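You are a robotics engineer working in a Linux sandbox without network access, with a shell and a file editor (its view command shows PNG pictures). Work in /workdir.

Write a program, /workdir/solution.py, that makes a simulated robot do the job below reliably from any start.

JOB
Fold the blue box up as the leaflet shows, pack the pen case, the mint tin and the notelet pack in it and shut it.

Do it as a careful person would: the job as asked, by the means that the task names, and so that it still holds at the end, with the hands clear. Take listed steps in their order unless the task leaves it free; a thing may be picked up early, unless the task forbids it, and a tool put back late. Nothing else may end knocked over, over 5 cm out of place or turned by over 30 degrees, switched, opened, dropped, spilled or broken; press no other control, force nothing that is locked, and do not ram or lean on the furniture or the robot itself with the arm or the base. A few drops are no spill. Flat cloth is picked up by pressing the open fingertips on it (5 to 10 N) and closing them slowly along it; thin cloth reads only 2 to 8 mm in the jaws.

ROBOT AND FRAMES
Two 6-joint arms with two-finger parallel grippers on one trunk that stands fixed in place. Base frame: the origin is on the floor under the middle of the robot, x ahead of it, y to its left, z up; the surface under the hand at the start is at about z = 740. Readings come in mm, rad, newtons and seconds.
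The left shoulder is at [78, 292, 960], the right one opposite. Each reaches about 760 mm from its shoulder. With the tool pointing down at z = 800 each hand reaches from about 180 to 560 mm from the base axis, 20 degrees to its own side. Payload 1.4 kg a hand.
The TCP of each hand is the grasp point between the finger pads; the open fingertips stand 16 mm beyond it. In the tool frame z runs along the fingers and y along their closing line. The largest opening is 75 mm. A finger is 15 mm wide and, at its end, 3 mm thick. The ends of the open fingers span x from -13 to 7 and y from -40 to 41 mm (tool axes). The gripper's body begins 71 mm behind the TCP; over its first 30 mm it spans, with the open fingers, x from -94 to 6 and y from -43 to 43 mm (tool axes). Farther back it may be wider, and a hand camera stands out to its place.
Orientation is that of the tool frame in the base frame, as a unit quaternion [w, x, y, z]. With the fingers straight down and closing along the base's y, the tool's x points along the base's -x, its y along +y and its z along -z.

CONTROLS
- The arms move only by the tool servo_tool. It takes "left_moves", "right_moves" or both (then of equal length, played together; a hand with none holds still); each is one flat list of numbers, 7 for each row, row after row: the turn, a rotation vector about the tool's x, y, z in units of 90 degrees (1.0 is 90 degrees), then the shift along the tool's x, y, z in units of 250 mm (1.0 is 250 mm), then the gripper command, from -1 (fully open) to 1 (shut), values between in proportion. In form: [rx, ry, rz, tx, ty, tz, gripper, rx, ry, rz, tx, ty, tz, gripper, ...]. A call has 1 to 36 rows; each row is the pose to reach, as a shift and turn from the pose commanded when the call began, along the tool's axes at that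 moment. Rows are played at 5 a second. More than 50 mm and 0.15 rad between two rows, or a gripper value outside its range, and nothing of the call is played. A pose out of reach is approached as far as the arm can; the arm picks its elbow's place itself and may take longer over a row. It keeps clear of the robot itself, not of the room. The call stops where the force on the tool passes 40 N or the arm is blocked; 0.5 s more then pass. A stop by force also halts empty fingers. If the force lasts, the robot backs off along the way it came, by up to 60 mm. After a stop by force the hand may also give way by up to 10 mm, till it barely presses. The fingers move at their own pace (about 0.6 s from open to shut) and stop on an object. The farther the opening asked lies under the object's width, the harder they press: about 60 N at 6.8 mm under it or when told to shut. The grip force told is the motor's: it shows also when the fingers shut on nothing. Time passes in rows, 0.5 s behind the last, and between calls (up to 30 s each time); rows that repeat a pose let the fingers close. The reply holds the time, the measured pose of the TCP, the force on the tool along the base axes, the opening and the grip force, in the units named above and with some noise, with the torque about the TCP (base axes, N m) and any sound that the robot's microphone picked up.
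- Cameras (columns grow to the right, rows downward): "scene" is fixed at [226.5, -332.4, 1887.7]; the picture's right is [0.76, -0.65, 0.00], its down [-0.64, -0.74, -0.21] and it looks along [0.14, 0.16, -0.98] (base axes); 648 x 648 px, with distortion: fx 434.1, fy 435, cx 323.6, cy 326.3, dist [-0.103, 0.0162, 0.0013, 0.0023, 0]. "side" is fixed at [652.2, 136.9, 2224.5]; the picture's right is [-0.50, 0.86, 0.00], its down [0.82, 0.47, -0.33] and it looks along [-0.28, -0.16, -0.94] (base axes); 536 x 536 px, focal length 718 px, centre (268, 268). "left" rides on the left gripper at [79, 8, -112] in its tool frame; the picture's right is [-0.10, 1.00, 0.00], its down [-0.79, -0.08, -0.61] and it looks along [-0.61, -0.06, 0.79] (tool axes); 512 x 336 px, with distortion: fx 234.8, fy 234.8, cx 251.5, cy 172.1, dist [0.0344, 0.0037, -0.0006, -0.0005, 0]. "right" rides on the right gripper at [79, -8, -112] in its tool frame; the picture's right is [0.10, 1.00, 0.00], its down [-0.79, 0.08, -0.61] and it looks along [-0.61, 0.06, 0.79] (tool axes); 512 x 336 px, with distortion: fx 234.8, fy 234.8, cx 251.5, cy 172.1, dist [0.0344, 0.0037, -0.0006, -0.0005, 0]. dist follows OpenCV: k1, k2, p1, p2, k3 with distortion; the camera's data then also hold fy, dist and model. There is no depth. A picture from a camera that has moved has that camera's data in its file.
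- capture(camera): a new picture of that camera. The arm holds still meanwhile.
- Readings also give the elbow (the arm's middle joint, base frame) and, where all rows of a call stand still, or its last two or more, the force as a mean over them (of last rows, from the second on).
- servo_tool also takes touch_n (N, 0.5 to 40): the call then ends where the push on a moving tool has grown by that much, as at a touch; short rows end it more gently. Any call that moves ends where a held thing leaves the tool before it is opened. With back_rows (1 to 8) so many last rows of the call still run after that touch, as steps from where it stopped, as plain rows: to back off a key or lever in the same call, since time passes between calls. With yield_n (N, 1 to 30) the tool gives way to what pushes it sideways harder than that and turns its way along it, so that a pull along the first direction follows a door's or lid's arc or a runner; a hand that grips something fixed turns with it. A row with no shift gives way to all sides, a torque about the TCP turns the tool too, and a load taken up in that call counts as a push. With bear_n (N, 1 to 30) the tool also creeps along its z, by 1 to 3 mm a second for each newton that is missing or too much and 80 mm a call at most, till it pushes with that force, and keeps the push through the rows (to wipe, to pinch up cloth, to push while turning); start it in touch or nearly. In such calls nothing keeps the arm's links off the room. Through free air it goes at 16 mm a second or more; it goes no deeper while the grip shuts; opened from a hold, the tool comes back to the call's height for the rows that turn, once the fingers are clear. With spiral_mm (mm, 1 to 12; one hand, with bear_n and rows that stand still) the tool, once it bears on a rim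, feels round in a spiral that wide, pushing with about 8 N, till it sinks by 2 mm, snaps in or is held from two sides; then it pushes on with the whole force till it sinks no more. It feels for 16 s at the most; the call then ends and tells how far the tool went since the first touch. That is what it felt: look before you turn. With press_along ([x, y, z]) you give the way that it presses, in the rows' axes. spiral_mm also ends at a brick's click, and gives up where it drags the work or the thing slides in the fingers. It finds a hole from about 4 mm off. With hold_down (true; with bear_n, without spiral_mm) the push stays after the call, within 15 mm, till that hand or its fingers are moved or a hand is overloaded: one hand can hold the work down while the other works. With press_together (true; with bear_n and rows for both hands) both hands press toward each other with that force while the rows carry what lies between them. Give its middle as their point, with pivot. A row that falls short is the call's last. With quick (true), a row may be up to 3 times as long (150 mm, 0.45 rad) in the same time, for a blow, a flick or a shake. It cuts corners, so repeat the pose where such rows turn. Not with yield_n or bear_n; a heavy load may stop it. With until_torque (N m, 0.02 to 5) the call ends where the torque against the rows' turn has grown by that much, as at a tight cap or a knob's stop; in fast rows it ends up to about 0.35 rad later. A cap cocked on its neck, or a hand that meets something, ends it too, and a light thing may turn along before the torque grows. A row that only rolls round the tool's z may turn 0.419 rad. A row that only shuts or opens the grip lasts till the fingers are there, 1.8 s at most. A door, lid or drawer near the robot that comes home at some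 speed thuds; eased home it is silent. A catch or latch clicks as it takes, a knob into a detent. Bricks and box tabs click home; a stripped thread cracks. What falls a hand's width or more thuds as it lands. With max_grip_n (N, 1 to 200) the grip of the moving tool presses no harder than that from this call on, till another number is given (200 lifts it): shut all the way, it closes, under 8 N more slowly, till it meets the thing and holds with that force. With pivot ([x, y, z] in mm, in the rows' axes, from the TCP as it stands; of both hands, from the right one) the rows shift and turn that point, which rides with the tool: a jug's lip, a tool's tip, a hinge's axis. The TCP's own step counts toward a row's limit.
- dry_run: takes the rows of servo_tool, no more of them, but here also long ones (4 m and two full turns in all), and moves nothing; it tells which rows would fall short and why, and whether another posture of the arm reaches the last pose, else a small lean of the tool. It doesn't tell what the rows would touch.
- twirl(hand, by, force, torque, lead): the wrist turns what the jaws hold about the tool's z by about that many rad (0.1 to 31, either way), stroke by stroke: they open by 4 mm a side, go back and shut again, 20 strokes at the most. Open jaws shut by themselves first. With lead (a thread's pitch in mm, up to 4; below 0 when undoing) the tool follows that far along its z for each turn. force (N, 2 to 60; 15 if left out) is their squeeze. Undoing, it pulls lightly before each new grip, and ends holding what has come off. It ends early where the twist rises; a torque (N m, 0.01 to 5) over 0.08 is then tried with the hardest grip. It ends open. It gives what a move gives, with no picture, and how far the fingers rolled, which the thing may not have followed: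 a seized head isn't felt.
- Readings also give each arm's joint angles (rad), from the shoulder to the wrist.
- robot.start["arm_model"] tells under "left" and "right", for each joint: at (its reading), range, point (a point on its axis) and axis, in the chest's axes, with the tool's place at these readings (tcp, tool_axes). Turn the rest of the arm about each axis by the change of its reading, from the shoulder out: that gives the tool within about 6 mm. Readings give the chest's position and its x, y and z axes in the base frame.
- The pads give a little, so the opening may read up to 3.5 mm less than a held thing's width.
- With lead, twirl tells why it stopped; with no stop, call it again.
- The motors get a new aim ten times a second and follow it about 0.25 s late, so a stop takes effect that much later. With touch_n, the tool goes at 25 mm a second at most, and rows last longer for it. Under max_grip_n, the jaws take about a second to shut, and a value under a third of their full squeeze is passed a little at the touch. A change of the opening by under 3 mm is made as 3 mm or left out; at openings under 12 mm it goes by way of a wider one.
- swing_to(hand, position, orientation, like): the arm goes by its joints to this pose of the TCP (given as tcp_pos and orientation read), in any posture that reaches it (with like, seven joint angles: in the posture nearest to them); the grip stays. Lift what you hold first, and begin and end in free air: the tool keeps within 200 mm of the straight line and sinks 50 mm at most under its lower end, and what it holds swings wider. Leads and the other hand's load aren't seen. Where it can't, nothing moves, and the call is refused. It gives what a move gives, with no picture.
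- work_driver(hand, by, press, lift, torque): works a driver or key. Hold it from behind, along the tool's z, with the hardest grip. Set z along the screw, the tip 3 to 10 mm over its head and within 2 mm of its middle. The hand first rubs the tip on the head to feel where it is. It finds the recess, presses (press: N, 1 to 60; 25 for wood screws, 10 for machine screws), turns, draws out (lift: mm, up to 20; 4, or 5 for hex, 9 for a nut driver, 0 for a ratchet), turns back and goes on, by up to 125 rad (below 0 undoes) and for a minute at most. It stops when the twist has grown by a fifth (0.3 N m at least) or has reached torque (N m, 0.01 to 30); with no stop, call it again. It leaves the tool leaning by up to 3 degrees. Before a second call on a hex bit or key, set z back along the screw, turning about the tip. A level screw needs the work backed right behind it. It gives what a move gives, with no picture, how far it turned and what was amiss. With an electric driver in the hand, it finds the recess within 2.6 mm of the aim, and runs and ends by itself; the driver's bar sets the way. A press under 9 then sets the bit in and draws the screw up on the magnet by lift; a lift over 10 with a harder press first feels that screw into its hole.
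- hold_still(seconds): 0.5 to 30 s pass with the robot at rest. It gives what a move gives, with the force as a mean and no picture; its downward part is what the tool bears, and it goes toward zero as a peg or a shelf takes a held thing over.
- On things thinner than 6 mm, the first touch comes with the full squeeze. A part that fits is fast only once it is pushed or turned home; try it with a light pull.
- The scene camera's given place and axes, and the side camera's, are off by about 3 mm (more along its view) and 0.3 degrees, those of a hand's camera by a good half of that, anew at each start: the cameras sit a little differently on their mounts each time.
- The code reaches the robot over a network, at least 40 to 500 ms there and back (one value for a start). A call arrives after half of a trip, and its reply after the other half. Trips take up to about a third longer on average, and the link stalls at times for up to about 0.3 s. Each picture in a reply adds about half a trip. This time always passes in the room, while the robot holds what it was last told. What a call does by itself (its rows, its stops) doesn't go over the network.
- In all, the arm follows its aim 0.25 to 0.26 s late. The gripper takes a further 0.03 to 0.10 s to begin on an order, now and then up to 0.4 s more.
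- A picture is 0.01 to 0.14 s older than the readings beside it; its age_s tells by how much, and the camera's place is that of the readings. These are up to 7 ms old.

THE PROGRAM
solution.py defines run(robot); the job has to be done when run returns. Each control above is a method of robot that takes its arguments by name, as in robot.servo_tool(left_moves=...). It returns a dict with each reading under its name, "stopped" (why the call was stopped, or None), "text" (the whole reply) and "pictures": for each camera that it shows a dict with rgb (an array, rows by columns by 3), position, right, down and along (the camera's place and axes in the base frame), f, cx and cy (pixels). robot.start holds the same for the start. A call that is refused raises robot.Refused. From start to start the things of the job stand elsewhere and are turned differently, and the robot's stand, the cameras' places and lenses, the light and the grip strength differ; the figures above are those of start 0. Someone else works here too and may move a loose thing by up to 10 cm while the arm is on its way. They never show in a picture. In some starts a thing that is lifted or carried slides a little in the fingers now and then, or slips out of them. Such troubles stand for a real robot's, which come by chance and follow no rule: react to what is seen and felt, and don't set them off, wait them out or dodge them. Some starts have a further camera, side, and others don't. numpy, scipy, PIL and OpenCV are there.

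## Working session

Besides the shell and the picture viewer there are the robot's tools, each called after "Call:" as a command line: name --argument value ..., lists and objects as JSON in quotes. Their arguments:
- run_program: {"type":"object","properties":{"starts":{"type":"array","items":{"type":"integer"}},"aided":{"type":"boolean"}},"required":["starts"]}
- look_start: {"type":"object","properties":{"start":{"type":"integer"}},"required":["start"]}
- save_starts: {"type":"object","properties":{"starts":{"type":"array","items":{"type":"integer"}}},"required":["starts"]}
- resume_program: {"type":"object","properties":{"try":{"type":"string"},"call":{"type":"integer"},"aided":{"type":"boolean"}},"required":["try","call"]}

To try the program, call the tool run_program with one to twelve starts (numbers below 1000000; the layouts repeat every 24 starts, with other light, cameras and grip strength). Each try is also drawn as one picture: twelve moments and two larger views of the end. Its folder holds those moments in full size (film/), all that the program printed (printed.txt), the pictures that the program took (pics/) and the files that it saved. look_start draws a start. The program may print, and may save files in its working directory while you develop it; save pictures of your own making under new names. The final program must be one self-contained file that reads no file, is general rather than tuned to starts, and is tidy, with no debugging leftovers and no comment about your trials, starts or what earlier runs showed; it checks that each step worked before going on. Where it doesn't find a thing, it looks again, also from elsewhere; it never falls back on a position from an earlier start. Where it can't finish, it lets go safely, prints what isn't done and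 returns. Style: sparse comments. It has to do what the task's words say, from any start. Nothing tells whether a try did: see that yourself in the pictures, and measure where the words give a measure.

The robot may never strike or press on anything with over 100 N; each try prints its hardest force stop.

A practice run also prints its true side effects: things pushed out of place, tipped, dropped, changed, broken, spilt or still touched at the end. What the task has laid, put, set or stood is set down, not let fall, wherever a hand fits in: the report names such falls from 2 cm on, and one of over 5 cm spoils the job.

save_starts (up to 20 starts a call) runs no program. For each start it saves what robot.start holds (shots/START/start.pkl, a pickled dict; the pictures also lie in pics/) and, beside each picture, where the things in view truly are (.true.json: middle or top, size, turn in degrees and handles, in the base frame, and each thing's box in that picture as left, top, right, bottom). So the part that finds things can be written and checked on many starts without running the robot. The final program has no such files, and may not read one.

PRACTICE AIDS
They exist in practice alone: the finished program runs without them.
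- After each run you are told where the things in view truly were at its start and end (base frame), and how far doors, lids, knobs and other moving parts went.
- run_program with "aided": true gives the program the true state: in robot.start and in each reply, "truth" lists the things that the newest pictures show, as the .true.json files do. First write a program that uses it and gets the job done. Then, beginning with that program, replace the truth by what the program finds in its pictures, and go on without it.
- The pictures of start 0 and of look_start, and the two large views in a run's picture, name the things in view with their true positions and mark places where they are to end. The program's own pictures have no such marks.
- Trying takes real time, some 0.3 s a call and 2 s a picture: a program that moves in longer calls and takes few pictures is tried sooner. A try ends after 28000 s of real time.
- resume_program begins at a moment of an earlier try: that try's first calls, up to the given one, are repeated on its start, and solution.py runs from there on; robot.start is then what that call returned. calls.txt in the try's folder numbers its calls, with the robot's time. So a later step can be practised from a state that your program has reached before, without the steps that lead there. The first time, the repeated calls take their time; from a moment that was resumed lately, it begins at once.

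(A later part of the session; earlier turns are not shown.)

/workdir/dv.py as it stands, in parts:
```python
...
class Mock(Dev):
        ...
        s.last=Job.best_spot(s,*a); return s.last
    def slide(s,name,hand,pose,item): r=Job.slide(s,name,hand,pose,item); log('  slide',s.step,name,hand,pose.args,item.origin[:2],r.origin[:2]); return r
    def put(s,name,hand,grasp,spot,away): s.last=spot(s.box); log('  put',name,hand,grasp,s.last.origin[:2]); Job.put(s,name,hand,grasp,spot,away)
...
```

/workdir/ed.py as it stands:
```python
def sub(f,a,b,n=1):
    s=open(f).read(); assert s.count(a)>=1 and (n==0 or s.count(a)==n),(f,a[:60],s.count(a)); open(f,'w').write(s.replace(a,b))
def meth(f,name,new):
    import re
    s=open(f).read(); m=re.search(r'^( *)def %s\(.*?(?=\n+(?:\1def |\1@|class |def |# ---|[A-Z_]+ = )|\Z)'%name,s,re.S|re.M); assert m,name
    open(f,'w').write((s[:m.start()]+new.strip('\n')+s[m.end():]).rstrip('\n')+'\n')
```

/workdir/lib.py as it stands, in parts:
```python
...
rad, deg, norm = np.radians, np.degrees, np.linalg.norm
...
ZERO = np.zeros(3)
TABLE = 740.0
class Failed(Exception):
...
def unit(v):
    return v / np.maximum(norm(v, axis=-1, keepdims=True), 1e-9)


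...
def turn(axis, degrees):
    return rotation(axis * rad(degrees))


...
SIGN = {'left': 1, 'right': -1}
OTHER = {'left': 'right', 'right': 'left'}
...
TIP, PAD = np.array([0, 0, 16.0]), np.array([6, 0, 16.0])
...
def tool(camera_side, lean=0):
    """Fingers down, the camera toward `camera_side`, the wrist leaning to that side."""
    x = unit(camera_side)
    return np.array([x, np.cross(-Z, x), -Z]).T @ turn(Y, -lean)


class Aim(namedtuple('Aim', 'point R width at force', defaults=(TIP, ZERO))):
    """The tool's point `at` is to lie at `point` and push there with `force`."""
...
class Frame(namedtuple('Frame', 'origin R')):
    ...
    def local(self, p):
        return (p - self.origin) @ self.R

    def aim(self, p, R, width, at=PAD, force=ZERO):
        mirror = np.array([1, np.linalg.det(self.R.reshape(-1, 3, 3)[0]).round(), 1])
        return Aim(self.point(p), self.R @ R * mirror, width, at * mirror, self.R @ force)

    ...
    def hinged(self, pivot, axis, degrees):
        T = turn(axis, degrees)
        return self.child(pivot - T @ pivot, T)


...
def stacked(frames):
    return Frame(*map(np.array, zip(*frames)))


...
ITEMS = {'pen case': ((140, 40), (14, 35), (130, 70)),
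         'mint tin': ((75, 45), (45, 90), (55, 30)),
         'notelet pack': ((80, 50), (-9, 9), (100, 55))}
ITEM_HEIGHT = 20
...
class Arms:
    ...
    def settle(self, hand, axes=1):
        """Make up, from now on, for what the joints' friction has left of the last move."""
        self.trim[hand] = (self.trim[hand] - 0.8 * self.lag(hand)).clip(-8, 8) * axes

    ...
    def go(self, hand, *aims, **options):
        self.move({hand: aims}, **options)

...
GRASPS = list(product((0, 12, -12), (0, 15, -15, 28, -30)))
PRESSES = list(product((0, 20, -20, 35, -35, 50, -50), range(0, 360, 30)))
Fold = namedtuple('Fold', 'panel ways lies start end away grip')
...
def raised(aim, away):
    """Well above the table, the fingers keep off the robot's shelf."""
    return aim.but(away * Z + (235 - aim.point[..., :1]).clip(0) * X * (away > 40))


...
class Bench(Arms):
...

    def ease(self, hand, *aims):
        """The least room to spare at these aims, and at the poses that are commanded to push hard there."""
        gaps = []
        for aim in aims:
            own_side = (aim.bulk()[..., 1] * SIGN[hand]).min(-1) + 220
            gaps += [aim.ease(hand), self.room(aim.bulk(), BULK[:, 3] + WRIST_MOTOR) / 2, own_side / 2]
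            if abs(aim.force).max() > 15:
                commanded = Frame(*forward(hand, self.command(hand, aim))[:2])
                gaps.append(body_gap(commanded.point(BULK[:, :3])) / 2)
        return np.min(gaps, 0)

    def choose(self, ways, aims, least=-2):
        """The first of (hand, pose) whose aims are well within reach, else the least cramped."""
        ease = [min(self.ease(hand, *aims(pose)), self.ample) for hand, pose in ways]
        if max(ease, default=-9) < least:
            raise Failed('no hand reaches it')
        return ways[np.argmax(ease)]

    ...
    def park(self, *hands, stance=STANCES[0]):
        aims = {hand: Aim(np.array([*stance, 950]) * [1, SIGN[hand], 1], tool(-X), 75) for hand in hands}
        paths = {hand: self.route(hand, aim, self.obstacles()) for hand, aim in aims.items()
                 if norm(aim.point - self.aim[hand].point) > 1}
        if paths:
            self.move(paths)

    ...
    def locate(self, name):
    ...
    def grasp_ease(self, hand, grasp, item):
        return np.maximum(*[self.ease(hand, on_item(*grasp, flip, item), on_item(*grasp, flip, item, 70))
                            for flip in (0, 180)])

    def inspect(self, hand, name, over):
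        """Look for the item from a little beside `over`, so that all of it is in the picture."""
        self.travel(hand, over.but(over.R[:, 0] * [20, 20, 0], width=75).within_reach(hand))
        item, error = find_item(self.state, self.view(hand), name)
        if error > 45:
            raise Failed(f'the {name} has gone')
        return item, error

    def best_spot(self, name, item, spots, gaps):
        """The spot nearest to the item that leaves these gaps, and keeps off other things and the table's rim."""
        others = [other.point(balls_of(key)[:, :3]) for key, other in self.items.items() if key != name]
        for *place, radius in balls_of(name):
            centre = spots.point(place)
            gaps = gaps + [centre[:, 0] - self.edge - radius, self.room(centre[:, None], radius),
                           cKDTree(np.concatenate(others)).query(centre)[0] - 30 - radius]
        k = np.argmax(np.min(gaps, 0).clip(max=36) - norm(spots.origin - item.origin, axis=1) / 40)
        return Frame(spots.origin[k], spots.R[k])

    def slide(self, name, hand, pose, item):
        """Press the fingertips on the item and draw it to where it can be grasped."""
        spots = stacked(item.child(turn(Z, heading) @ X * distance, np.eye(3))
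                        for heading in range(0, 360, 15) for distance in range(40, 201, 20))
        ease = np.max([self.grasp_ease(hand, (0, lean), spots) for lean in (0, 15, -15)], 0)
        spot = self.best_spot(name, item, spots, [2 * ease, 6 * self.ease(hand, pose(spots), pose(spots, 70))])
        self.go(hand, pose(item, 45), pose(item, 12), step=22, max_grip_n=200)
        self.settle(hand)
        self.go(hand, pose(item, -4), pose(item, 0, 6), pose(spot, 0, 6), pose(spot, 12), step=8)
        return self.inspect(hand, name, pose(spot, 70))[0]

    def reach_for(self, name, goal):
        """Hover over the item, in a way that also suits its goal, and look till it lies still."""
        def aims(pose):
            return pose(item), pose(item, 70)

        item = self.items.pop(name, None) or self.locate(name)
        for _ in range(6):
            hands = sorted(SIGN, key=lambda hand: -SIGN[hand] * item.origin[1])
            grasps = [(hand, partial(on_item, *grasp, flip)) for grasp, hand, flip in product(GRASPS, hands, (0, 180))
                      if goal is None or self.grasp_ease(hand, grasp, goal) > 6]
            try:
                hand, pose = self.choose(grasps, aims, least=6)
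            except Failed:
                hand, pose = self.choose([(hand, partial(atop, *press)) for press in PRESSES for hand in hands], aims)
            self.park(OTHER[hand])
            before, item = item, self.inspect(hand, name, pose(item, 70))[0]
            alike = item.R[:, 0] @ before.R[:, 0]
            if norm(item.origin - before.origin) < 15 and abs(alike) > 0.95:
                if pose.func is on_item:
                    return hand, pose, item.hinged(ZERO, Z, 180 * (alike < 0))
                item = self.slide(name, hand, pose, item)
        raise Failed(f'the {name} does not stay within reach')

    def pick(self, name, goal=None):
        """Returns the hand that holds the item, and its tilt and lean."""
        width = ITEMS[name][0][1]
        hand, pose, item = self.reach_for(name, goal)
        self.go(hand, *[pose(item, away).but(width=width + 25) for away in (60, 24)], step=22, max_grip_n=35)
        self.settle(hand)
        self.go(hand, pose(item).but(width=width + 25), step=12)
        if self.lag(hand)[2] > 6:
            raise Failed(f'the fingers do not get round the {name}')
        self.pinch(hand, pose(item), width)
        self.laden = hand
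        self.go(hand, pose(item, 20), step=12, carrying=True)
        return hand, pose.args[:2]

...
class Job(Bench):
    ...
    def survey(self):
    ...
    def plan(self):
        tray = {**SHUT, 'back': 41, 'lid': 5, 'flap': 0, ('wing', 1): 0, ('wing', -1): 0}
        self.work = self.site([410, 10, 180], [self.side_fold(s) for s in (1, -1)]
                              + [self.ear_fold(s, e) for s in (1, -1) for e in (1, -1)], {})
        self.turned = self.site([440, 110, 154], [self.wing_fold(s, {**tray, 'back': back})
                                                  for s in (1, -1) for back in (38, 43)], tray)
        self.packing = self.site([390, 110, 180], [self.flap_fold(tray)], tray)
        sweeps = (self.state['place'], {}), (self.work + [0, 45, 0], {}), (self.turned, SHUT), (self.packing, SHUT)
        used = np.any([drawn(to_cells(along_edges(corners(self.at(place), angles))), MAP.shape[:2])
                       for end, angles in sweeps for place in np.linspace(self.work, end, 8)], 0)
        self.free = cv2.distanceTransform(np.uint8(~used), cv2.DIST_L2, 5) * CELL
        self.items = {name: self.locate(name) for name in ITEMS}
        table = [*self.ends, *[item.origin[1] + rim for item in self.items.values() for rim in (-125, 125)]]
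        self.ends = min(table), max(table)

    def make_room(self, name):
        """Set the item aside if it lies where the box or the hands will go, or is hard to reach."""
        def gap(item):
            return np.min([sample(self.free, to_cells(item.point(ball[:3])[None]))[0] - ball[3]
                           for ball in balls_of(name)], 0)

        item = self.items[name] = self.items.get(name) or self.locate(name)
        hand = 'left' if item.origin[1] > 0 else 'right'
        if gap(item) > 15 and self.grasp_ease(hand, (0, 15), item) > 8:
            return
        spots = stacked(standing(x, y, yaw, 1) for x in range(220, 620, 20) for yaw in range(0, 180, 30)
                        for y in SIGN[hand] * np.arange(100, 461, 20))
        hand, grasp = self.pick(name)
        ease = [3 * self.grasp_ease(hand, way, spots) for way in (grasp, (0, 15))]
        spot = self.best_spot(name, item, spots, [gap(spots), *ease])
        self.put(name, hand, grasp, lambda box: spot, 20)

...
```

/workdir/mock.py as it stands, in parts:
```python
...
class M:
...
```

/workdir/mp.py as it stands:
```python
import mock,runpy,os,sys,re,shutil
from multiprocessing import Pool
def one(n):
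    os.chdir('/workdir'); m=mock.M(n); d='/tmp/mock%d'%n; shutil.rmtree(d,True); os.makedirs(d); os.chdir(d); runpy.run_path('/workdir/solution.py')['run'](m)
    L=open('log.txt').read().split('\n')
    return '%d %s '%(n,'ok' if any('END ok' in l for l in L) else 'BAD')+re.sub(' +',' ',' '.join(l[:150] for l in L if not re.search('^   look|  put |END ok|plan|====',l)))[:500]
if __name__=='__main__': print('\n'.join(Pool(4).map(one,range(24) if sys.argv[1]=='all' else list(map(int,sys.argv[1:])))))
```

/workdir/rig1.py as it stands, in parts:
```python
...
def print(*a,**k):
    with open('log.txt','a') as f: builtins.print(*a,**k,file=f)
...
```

```bash
cd /workdir && python3 - <<'E'
from ed import *
sub('p3.py',"PRESSES = list(product((0, 20, -20, 35, -35, 50, -50), range(0, 360, 30)))","HOOKS = list(product((1, 0.7, 0), (0, 25, -25), (25, 38, 50, 56), (1, -1)))")
meth('p3.py','atop','''
def over_item(size, outward, share, skew, tilt, camera, item, away=0, force=0):
    """Shut fingers that point outward over the item, by this share of the way to beyond its far edge."""
    ahead = turn(Z, skew) @ outward
    aside = np.cross(ahead, Z)
    beyond = (np.divide(size, 2) / abs(ahead @ item.R)[..., :2].clip(0.01)).min(-1, keepdims=True) + 20
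    R = np.broadcast_to(turn(aside, tilt) @ tool(camera * aside), item.R.shape)
    return raised(Aim(item.origin + share * beyond * ahead + (ITEM_HEIGHT - 8) * Z, R, 0, TIP, -force * Z), away)
''')
sub('p4.py',"abs(aim.force).max() > 15","abs(aim.force).max() > 5")
meth('p4.py','slide','''
    def slide(self, name, hand, pose, item):
        """Lay the fingertips over the item and draw it to where it can be grasped."""
        back = unit(pose(item).R[:, 2] * [-1, -1, 0])
        spots = stacked((item.origin + turn(Z, veer) @ back * distance, item.R)
                        for veer in range(-30, 31, 15) for distance in range(60, 201, 20))
        ease = np.max([self.grasp_ease(hand, (0, lean), spots) for lean in (0, 15, -15)], 0)
        spot = self.best_spot(name, item, spots, [2 * ease, 6 * self.ease(hand, pose(spots), pose(spots, 70))])
        self.go(hand, pose(item, 40), pose(item, 22), step=22, max_grip_n=200)
        self.settle(hand)
        self.go(hand, pose(item), pose(item, force=6), pose(spot, force=6), pose(spot, 22), step=8)
        return self.inspect(hand, name, pose(spot, 70))[0]
''')
meth('p4.py','reach_for','''
    def way_to(self, name, item, goal):
        """A grasp that also suits the item's goal, or else a way to draw the item nearer."""
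        self.widen_table(item, 80)
        hands = sorted(SIGN, key=lambda hand: -SIGN[hand] * item.origin[1])
        grasps = [(hand, partial(on_item, *grasp, flip)) for grasp, hand, flip in product(GRASPS, hands, (0, 180))
                  if goal is None or self.grasp_ease(hand, grasp, goal) > 6]
        with suppress(Failed):
            return self.choose(grasps, lambda pose: [pose(item), pose(item, 70)], least=5)
        outward = unit(item.origin - [380, item.origin[1].clip(-300, 300), TABLE])
        hooks = [(hand, partial(over_item, ITEMS[name][0], outward, *hook)) for hook, hand in product(HOOKS, hands)]
        return self.choose(hooks, lambda pose: [pose(item, force=6), pose(item, 70)])

    def reach_for(self, name, goal):
        """Hover over the item, and look till it lies still and can be grasped."""
        item = self.items.pop(name, None) or self.locate(name)
        for _ in range(6):
            hand, pose = self.way_to(name, item, goal)
            self.park(OTHER[hand])
            before, item = item, self.inspect(hand, name, pose(item, 70))[0]
            alike = item.R[:, 0] @ before.R[:, 0]
            if norm(item.origin - before.origin) < 15 and abs(alike) > 0.95:
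                if pose.func is on_item:
                    return hand, pose, item.hinged(ZERO, Z, 180 * (alike < 0))
                item = self.slide(name, hand, pose, item)
        raise Failed(f'the {name} does not stay within reach')
''')
sub('p4.py',"    def ease(self, hand, *aims):",'''    def widen_table(self, item, rim):
        self.ends = min(self.ends[0], item.origin[1] - rim), max(self.ends[1], item.origin[1] + rim)

    def ease(self, hand, *aims):''')
sub('p4.py','"""Returns the hand that holds the item, and its tilt and lean."""','"""Returns the hand that holds the item, and that hand\'s tilt and lean."""')
sub('p4.py',"def best_spot(self, name, item, spots, gaps):\n        \"\"\"The spot nearest to the item that","def best_spot(self, name, start, spots, gaps):\n        \"\"\"The spot nearest to `start` that")
sub('p4.py',"norm(spots.origin - item.origin, axis=1) / 40","norm(spots.origin - start, axis=1) / 40")
sub('p4.py',"self.best_spot(name, item, spots,","self.best_spot(name, item.origin, spots,")
sub('p5.py',"self.best_spot(name, item, spots,","self.best_spot(name, self.aim[hand].point, spots,")
sub('p5.py',"ease = [3 * self.grasp_ease","ease = [2 * self.grasp_ease")
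sub('p5.py',"""        table = [*self.ends, *[item.origin[1] + rim for item in self.items.values() for rim in (-125, 125)]]
        self.ends = min(table), max(table)
""","""        for item in self.items.values():
            self.widen_table(item, 125)
""")
sub('dv.py',"name,hand,pose.args,item","name,hand,pose.args[2:],item")
E
./mk.sh ''; awk 'length>120{print FNR": "length": "$0}' lib.py
cat > dis.py <<'E'
import mock,runpy,os,sys,numpy as np,collections
from multiprocessing import Pool
def one(n):
    os.chdir('/workdir'); m=mock.M(n); os.makedirs('/tmp/mock%d'%n,exist_ok=True); os.chdir('/tmp/mock%d'%n); G=runpy.run_path('/workdir/solution.py')
    j=G['Mock'](G['Spy'](m)); j.cache={}; j.step=0; j.survey(); j.plan(); out=[]; ends=j.ends
    for name,it in j.items.items():
        for a in range(0,360,60):
            p=it.origin+G['turn'](G['Z'],a+n*7)[:,0]*90; new=G['Frame'](p,it.R); j.ends=ends
            if p[0]<j.edge+50 or j.leaflet.local(p)[0]>-40 and abs(j.leaflet.local(p)[1])<250: continue
            try: h,pose=j.way_to(name,new,None); k='grasp' if pose.func.__name__=='on_item' else 'hook %.1f'%pose.args[2]
            except G['Failed']: k='none'
            out.append((k,n,name[0],int(p[0]),int(p[1])))
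    return out
if __name__=='__main__':
    R=sum(Pool(4).map(one,range(24)),[]); print(collections.Counter(r[0] for r in R)); print(*sorted(r for r in R if r[0]!='grasp'))
E
OMP_NUM_THREADS=1 timeout 570 python3 dis.py
```

```text
Traceback (most recent call last):
  File "/workdir/dis.py", line 1, in <module>
    import mock,runpy,os,sys,numpy as np,collections
  File "/workdir/mock.py", line 1, in <module>
    import sys,runpy,os,numpy as np,dev,p1
  File "/workdir/p1.py", line 9, in <module>
    from scipy.ndimage import map_coordinates
AttributeError: module 'dis' has no attribute 'COMPILER_FLAG_NAMES' (consider renaming '/workdir/dis.py' since it has the same name as the standard library module named 'dis' and prevents importing that standard library module)
```

```bash
cd /workdir && (test -f dis.py && mv dis.py displ.py; rm -rf __pycache__/dis*); ls; cat mk.sh; cat displ.py; cat mp.py
```

```text
ag.py
ag2.py
ag3.pkl
ag3.py
aid.py
b.sh
bak
cal.pkl
cal.py
cal2.py
cal3.py
cal4.py
cb.py
cb2.py
cb3.py
cb4.py
cmp.py
core.py
dev.py
displ.py
dv.py
e1.py
e2.py
e3.py
ed.py
ev.py
fing.py
fit2.py
fitcol.py
flat.py
geo.py
hk.py
it.py
kid.py
kin0.py
l.sh
l0.py
lg.sh
lib.py
lib0.py
lib_v4.py
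lt.sh
mj.py
mk.sh
mock.py
mos.py
mp.py
ms.sh
old
ov.py
p1.py
p2.py
p3.py
p4.py
p5.py
pics
q1.py
q2.py
q3.py
q4.py
q5.py
rf.py
rf2.py
rig1.py
runs
s1.py
s2.py
sh.py
shots
sm.sh
solution.py
stack.npy
stack.py
start0
t1.py
t2.py
t3.py
tab.py
v
x1.py
#!/bin/bash
# usage: mk.sh 'STOP=10;TRACE=(15,)'
cd /workdir; cat p1.py p2.py p3.py p4.py p5.py > lib.py; (cat lib.py; echo; echo "STOP=None;RESUME=None;TRACE=();NORETRY=99"; echo "$1"; cat dv.py) > solution.py
import mock,runpy,os,sys,numpy as np,collections
from multiprocessing import Pool
def one(n):
    os.chdir('/workdir'); m=mock.M(n); os.makedirs('/tmp/mock%d'%n,exist_ok=True); os.chdir('/tmp/mock%d'%n); G=runpy.run_path('/workdir/solution.py')
    j=G['Mock'](G['Spy'](m)); j.cache={}; j.step=0; j.survey(); j.plan(); out=[]; ends=j.ends
    for name,it in j.items.items():
        for a in range(0,360,60):
            p=it.origin+G['turn'](G['Z'],a+n*7)[:,0]*90; new=G['Frame'](p,it.R); j.ends=ends
            if p[0]<j.edge+50 or j.leaflet.local(p)[0]>-40 and abs(j.leaflet.local(p)[1])<250: continue
            try: h,pose=j.way_to(name,new,None); k='grasp' if pose.func.__name__=='on_item' else 'hook %.1f'%pose.args[2]
            except G['Failed']: k='none'
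            out.append((k,n,name[0],int(p[0]),int(p[1])))
    return out
if __name__=='__main__':
    R=sum(Pool(4).map(one,range(24)),[]); print(collections.Counter(r[0] for r in R)); print(*sorted(r for r in R if r[0]!='grasp'))
import mock,runpy,os,sys,re,shutil
from multiprocessing import Pool
def one(n):
    os.chdir('/workdir'); m=mock.M(n); d='/tmp/mock%d'%n; shutil.rmtree(d,True); os.makedirs(d); os.chdir(d); runpy.run_path('/workdir/solution.py')['run'](m)
    L=open('log.txt').read().split('\n')
    return '%d %s '%(n,'ok' if any('END ok' in l for l in L) else 'BAD')+re.sub(' +',' ',' '.join(l[:150] for l in L if not re.search('^   look|  put |END ok|plan|====',l)))[:500]
if __name__=='__main__': print('\n'.join(Pool(4).map(one,range(24) if sys.argv[1]=='all' else list(map(int,sys.argv[1:])))))
```

```bash
cd /workdir && cat p4.py
```

```text
# ---------------------------------------------------------------- finding and holding

STANCES = (250, 330), (330, 150), (400, 400)


def apart(place, other):
    return norm((place - other) * [1, 1, 3], axis=-1)


class Bench(Arms):
    def __init__(self, robot):
        super().__init__(robot)
        # Till they are seen, box and leaflet count as obstacles straight ahead.
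        self.state.update(mirror=1, place=np.array([400.0, 0, 180]))
        self.leaflet, self.leaflet_width = Frame(X * 700, np.eye(3)), 600
        self.edge, self.ends = 100, (-490, 490)
        self.items, self.laden, self.ample = {}, None, 10

    @property
    def box(self):
        return box_frame(self.state)

    def at(self, place):
        return standing(*place, self.state['mirror'])

    def room(self, points, radius=0):
        """How far points keep from the leaflet, which leans back, and from the ends of the table."""
        x, y, z = np.moveaxis(self.leaflet.local(points), -1, 0)
        gap = np.maximum(0.87 * -x + 0.45 * z, abs(y) - self.leaflet_width)
        return (np.min([gap, points[..., 1] - self.ends[0], self.ends[1] - points[..., 1]], 0) - radius).min(-1)

    def widen_table(self, item, rim):
        self.ends = min(self.ends[0], item.origin[1] - rim), max(self.ends[1], item.origin[1] + rim)

    def ease(self, hand, *aims):
        """The least room to spare at these aims, and at the poses that are commanded to push hard there."""
        gaps = []
        for aim in aims:
            own_side = (aim.bulk()[..., 1] * SIGN[hand]).min(-1) + 220
            gaps += [aim.ease(hand), self.room(aim.bulk(), BULK[:, 3] + WRIST_MOTOR) / 2, own_side / 2]
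            if abs(aim.force).max() > 5:
                commanded = Frame(*forward(hand, self.command(hand, aim))[:2])
                gaps.append(body_gap(commanded.point(BULK[:, :3])) / 2)
        return np.min(gaps, 0)

    def choose(self, ways, aims, least=-2):
        """The first of (hand, pose) whose aims are well within reach, else the least cramped."""
        ease = [min(self.ease(hand, *aims(pose)), self.ample) for hand, pose in ways]
        if max(ease, default=-9) < least:
            raise Failed('no hand reaches it')
        return ways[np.argmax(ease)]

    def obstacles(self):
        tops = [item.point(balls_of(name)[:, :3] + [0, y, ITEM_HEIGHT])
                for name, item in self.items.items() for y in (-20, 20)]
        leaflet = [(0.5 * up, y, 0.87 * up)
                   for up in range(0, 301, 30) for y in np.linspace(-1, 1, 16) * self.leaflet_width]
        return np.concatenate([along_edges(corners(self.box, self.state))[::3], self.leaflet.point(leaflet), *tops])

    def travel(self, hand, aim, balls=BULK, **options):
        self.go(hand, *self.route(hand, aim, self.obstacles(), balls), **options)
        self.anchor(hand)

    def park(self, *hands, stance=STANCES[0]):
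        aims = {hand: Aim(np.array([*stance, 950]) * [1, SIGN[hand], 1], tool(-X), 75) for hand in hands}
        paths = {hand: self.route(hand, aim, self.obstacles()) for hand, aim in aims.items()
                 if norm(aim.point - self.aim[hand].point) > 1}
        if paths:
            self.move(paths)

    def let_go(self, hand, opening=24, away=70):
        aim = self.aim[hand].but(force=ZERO)
        wide = aim.but(width=min(self.width(hand) + opening, 75))
        self.go(hand, aim, wide, rest=2 * (opening > 0))
        self.go(hand, wide.but(-away * unit(aim.R @ [0.1, 0, 1] - 0.3 * Z)), step=25)

    def rise(self, hand):
        if self.pose(hand).point(TIP)[2] < TABLE + 65:
            self.go(hand, self.aim[hand].but(65 * Z), step=20)

    def withdraw(self):
        hand, self.laden = self.laden, None
        if hand and self.width(hand) > 15:
            with suppress(Failed):
                self.go(hand, self.aim[hand].but((TABLE + 5 - self.aim[hand].point[2]) * Z), step=5, touch_n=10)
        upper_first = sorted(SIGN, key=lambda hand: -self.aim[hand].point[2])
        for retreat, hand in product((self.let_go, self.rise, self.park), upper_first):
            with suppress(Failed):
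                retreat(hand)

    def agreement(self, state, views, offs):
        """How much blue outline lies on the model's, against what lies outside it and in front of the leaflet."""
        explained = stray = 0
        for view, off in zip(views, offs):
            eye, R = view.frame(state)
            rays = view.rays @ R.T
            spots = eye + rays * (eye[2] - TABLE) / (-rays[:, 2:]).clip(0.01)
            explained += sum(abs(off) < 4)
            stray += sum((off >= 4) & (self.room(spots[:, None]) > 0) & (self.leaflet.local(spots)[:, 0] < 0))
        return explained / (explained + stray + 8)

    def believe(self, views, spread, guess=None, scales=FINE):
        state, offs = fit(placed(guess or self.state, views), views, spread, scales)
        agrees = self.agreement(state, views, offs) > 0.65
        if agrees:
            self.state.update(state)
        return agrees

    def spread(self, loose=()):
        return {'place': PLACE, **{name: 15 if name in loose else 1.5 for name in PANELS if name in self.state}}

    def look(self, hand, loose=()):
        if not self.believe([self.view(hand), self.view('scene')], self.spread(loose)):
            raise Failed('the box does not look as it should')

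    def confirm(self, hand, name):
        meant = self.state[name]
        self.look(hand, [key for key, (parent, *_) in PANELS.items() if name in (key, parent)])
        if self.state[name] < meant - 25:
            raise Failed('it springs back')
        self.state[name] = meant

    def find_box(self):
        views = []
        for stance in STANCES[1], STANCES[0], STANCES[2]:
            self.park(*SIGN, stance=stance)
            views.append(self.view('scene'))
            if views[1:]:
                places = self.state['place'], search_box(self.state, views)
                guesses = [refolded({**self.state, 'place': place}, views) for place in places]
                guess = max(guesses, key=partial(likeness, views))
                if ('mount', 'scene') not in self.state:
                    self.leaflet, self.leaflet_width = find_leaflet(guess, views)
                if self.believe(views, self.spread(), guess):
                    return views
        raise Failed('the box is not to be seen')

    def locate(self, name):
        found = []
        for stance in STANCES:
            self.park(*SIGN, stance=stance)
            for camera in sorted(self.robot.start['pictures'], key=lambda camera: camera in SIGN):
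                found.append(find_item(self.state, self.view(camera), name))
                if found[-1][1] < 14:
                    return found[-1][0]
        item, error = min(found, key=lambda find: find[1])
        if error > 45:
            raise Failed(f'the {name} is not to be seen')
        return item

    def approach(self, hand, hover, loose=()):
        """Go to hover(box), and look from there till the box is where it was thought to be."""
        for _ in range(3):
            self.travel(hand, hover(self.box))
            self.look(hand, loose)
            if norm(hover(self.box).point - self.aim[hand].point) < 20:
                return self.go(hand, hover(self.box))
        raise Failed('the box keeps moving')

    def check_grip(self, hand, thickness):
        if not thickness - 2.2 - thickness / 12 < self.width(hand) < thickness + 4:
            raise Failed('the fingers do not hold it')

    def straddle(self, hand, pose, away, force, opening=56, loose=()):
        self.approach(hand, lambda box: pose(box, away=away).but(width=opening), loose)
        self.go(hand, pose(self.box, away=8).but(width=opening), step=22, max_grip_n=force)
        self.settle(hand)
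        self.go(hand, pose(self.box).but(width=opening))

    def pinch(self, hand, aim, thickness=CARD):
        self.go(hand, aim, step=10, rest=3)
        if self.width(hand) > thickness + 0.5:
            self.wait(1)
        self.check_grip(hand, thickness)

    def hold_down(self, hand, v, force):
        def pose(box, height, push=0):
            return tip(box, complex(v, CARD + height), -20 * np.sign(v), push=-1j * push)
        if not self.aim[hand].force.any():
            self.approach(hand, partial(pose, height=75))
            self.go(hand, pose(self.box, 8), step=28)
            self.go(hand, pose(self.box, -2), pose(self.box, 0, force), step=6)

    def hold_tray(self):
        if not self.aim[self.front].force.any():
            self.straddle(self.front, on_front, 60, 200, opening=36)
            self.pinch(self.front, on_front(self.box), 9)
        self.go(self.front, on_front(self.box).but(force=-6 * Z))

    def release(self, hand):
        if self.aim[hand].force.any():
            self.let_go(hand, opening=24 * (self.width(hand) > 1.5))

    def drag(self, hand, pose, goal):
        self.go(hand, *[pose(self.at(place)) for place in np.linspace(self.state['place'], goal, 4)],
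                step=18, swing=4, carrying=True)
        self.state['place'] = goal

    def grasp_ease(self, hand, grasp, item):
        return np.maximum(*[self.ease(hand, on_item(*grasp, flip, item), on_item(*grasp, flip, item, 70))
                            for flip in (0, 180)])

    def inspect(self, hand, name, over):
        """Look for the item from a little beside `over`, so that all of it is in the picture."""
        self.travel(hand, over.but(over.R[:, 0] * [20, 20, 0], width=75).within_reach(hand))
        item, error = find_item(self.state, self.view(hand), name)
        if error > 45:
            raise Failed(f'the {name} has gone')
        return item, error

    def best_spot(self, name, start, spots, gaps):
        """The spot nearest to `start` that leaves these gaps, and keeps off other things and the table's rim."""
        others = [other.point(balls_of(key)[:, :3]) for key, other in self.items.items() if key != name]
        for *place, radius in balls_of(name):
            centre = spots.point(place)
            gaps = gaps + [centre[:, 0] - self.edge - radius, self.room(centre[:, None], radius),
                           cKDTree(np.concatenate(others)).query(centre)[0] - 30 - radius]
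        k = np.argmax(np.min(gaps, 0).clip(max=36) - norm(spots.origin - start, axis=1) / 40)
        return Frame(spots.origin[k], spots.R[k])

    def slide(self, name, hand, pose, item):
        """Lay the fingertips over the item and draw it to where it can be grasped."""
        back = unit(pose(item).R[:, 2] * [-1, -1, 0])
        spots = stacked((item.origin + turn(Z, veer) @ back * distance, item.R)
                        for veer in range(-30, 31, 15) for distance in range(60, 201, 20))
        ease = np.max([self.grasp_ease(hand, (0, lean), spots) for lean in (0, 15, -15)], 0)
        spot = self.best_spot(name, item.origin, spots, [2 * ease, 6 * self.ease(hand, pose(spots), pose(spots, 70))])
        self.go(hand, pose(item, 40), pose(item, 22), step=22, max_grip_n=200)
        self.settle(hand)
        self.go(hand, pose(item), pose(item, force=6), pose(spot, force=6), pose(spot, 22), step=8)
        return self.inspect(hand, name, pose(spot, 70))[0]

    def way_to(self, name, item, goal):
        """A grasp that also suits the item's goal, or else a way to draw the item nearer."""
        self.widen_table(item, 80)
        hands = sorted(SIGN, key=lambda hand: -SIGN[hand] * item.origin[1])
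        grasps = [(hand, partial(on_item, *grasp, flip)) for grasp, hand, flip in product(GRASPS, hands, (0, 180))
                  if goal is None or self.grasp_ease(hand, grasp, goal) > 6]
        with suppress(Failed):
            return self.choose(grasps, lambda pose: [pose(item), pose(item, 70)], least=5)
        outward = unit(item.origin - [380, item.origin[1].clip(-300, 300), TABLE])
        hooks = [(hand, partial(over_item, ITEMS[name][0], outward, *hook)) for hook, hand in product(HOOKS, hands)]
        return self.choose(hooks, lambda pose: [pose(item, force=6), pose(item, 70)])

    def reach_for(self, name, goal):
        """Hover over the item, and look till it lies still and can be grasped."""
        item = self.items.pop(name, None) or self.locate(name)
        for _ in range(6):
            hand, pose = self.way_to(name, item, goal)
            self.park(OTHER[hand])
            before, item = item, self.inspect(hand, name, pose(item, 70))[0]
            alike = item.R[:, 0] @ before.R[:, 0]
            if norm(item.origin - before.origin) < 15 and abs(alike) > 0.95:
                if pose.func is on_item:
                    return hand, pose, item.hinged(ZERO, Z, 180 * (alike < 0))
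                item = self.slide(name, hand, pose, item)
        raise Failed(f'the {name} does not stay within reach')

    def pick(self, name, goal=None):
        """Returns the hand that holds the item, and that hand's tilt and lean."""
        width = ITEMS[name][0][1]
        hand, pose, item = self.reach_for(name, goal)
        self.go(hand, *[pose(item, away).but(width=width + 25) for away in (60, 24)], step=22, max_grip_n=35)
        self.settle(hand)
        self.go(hand, pose(item).but(width=width + 25), step=12)
        if self.lag(hand)[2] > 6:
            raise Failed(f'the fingers do not get round the {name}')
        self.pinch(hand, pose(item), width)
        self.laden = hand
        self.go(hand, pose(item, 20), step=12, carrying=True)
        return hand, pose.args[:2]

    def put(self, name, hand, grasp, spot, away):
        """Set the item down at spot(box), coming down from so far above."""
        width = ITEMS[name][0][1]
        pose = self.choose([(hand, partial(on_item, *grasp, flip)) for flip in (0, 180)],
                           lambda pose: [pose(spot(self.box)), pose(spot(self.box), away)])[1]
        self.travel(hand, pose(spot(self.box), away), np.r_[BULK, balls_of(name)], step=28, carrying=True)
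        self.check_grip(hand, width)
        view = self.view(hand)
        self.believe([view, self.view('scene')], self.spread())
        held, error = find_item(self.state, view, name, away)
        slid = (held.origin - self.pose(hand).point(TIP)) * [1, 1, 0] if error < 10 else ZERO
        self.go(hand, *[pose(spot(self.box), height).but(-slid) for height in (away, min(away, 24))],
                step=18, carrying=True)
        self.settle(hand)
        self.go(hand, pose(spot(self.box), -1).but(-slid), step=8, carrying=True)
        self.go(hand, self.aim[hand].but(width=width + 12), rest=2)
        self.laden = None
        self.go(hand, self.aim[hand].but(70 * Z), step=20)
        item, error = self.inspect(hand, name, pose(spot(self.box), 80))
        if norm((item.origin - spot(self.box).origin)[:2]) > 14 + error / 2:
            raise Failed(f'the {name} does not lie where it should')
        self.items[name] = spot(self.box)
```

```bash
cd /workdir && ./mk.sh '' && awk 'length>120' lib.py; wc -l lib.py; time OMP_NUM_THREADS=1 timeout 570 python3 displ.py
```

```text
1500 lib.py
Counter({'grasp': 370, 'hook 1.0': 16, 'hook 0.0': 6, 'hook 0.7': 1})
('hook 0.0', 12, 'm', 702, 491) ('hook 0.0', 12, 'm', 775, 438) ('hook 0.0', 14, 'm', 654, 453) ('hook 0.0', 14, 'm', 750, 330) ('hook 0.0', 15, 'm', 744, 486) ('hook 0.0', 15, 'm', 767, 399) ('hook 0.7', 14, 'm', 737, 419) ('hook 1.0', 1, 'm', 662, 228) ('hook 1.0', 1, 'm', 697, 310) ('hook 1.0', 1, 'p', 603, -412) ('hook 1.0', 2, 'm', 272, 515) ('hook 1.0', 3, 'n', 636, 310) ('hook 1.0', 3, 'n', 651, 399) ('hook 1.0', 6, 'n', 612, 413) ('hook 1.0', 12, 'm', 683, 312) ('hook 1.0', 15, 'm', 657, 509) ('hook 1.0', 15, 'm', 704, 336) ('hook 1.0', 16, 'n', 619, 434) ('hook 1.0', 17, 'm', 579, 530) ('hook 1.0', 17, 'm',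 622, 451) ('hook 1.0', 21, 'm', 662, 213) ('hook 1.0', 21, 'm', 667, 303) ('hook 1.0', 21, 'p', 564, -437)
real	2m13.414s
user	4m1.916s
sys	0m2.005s
```

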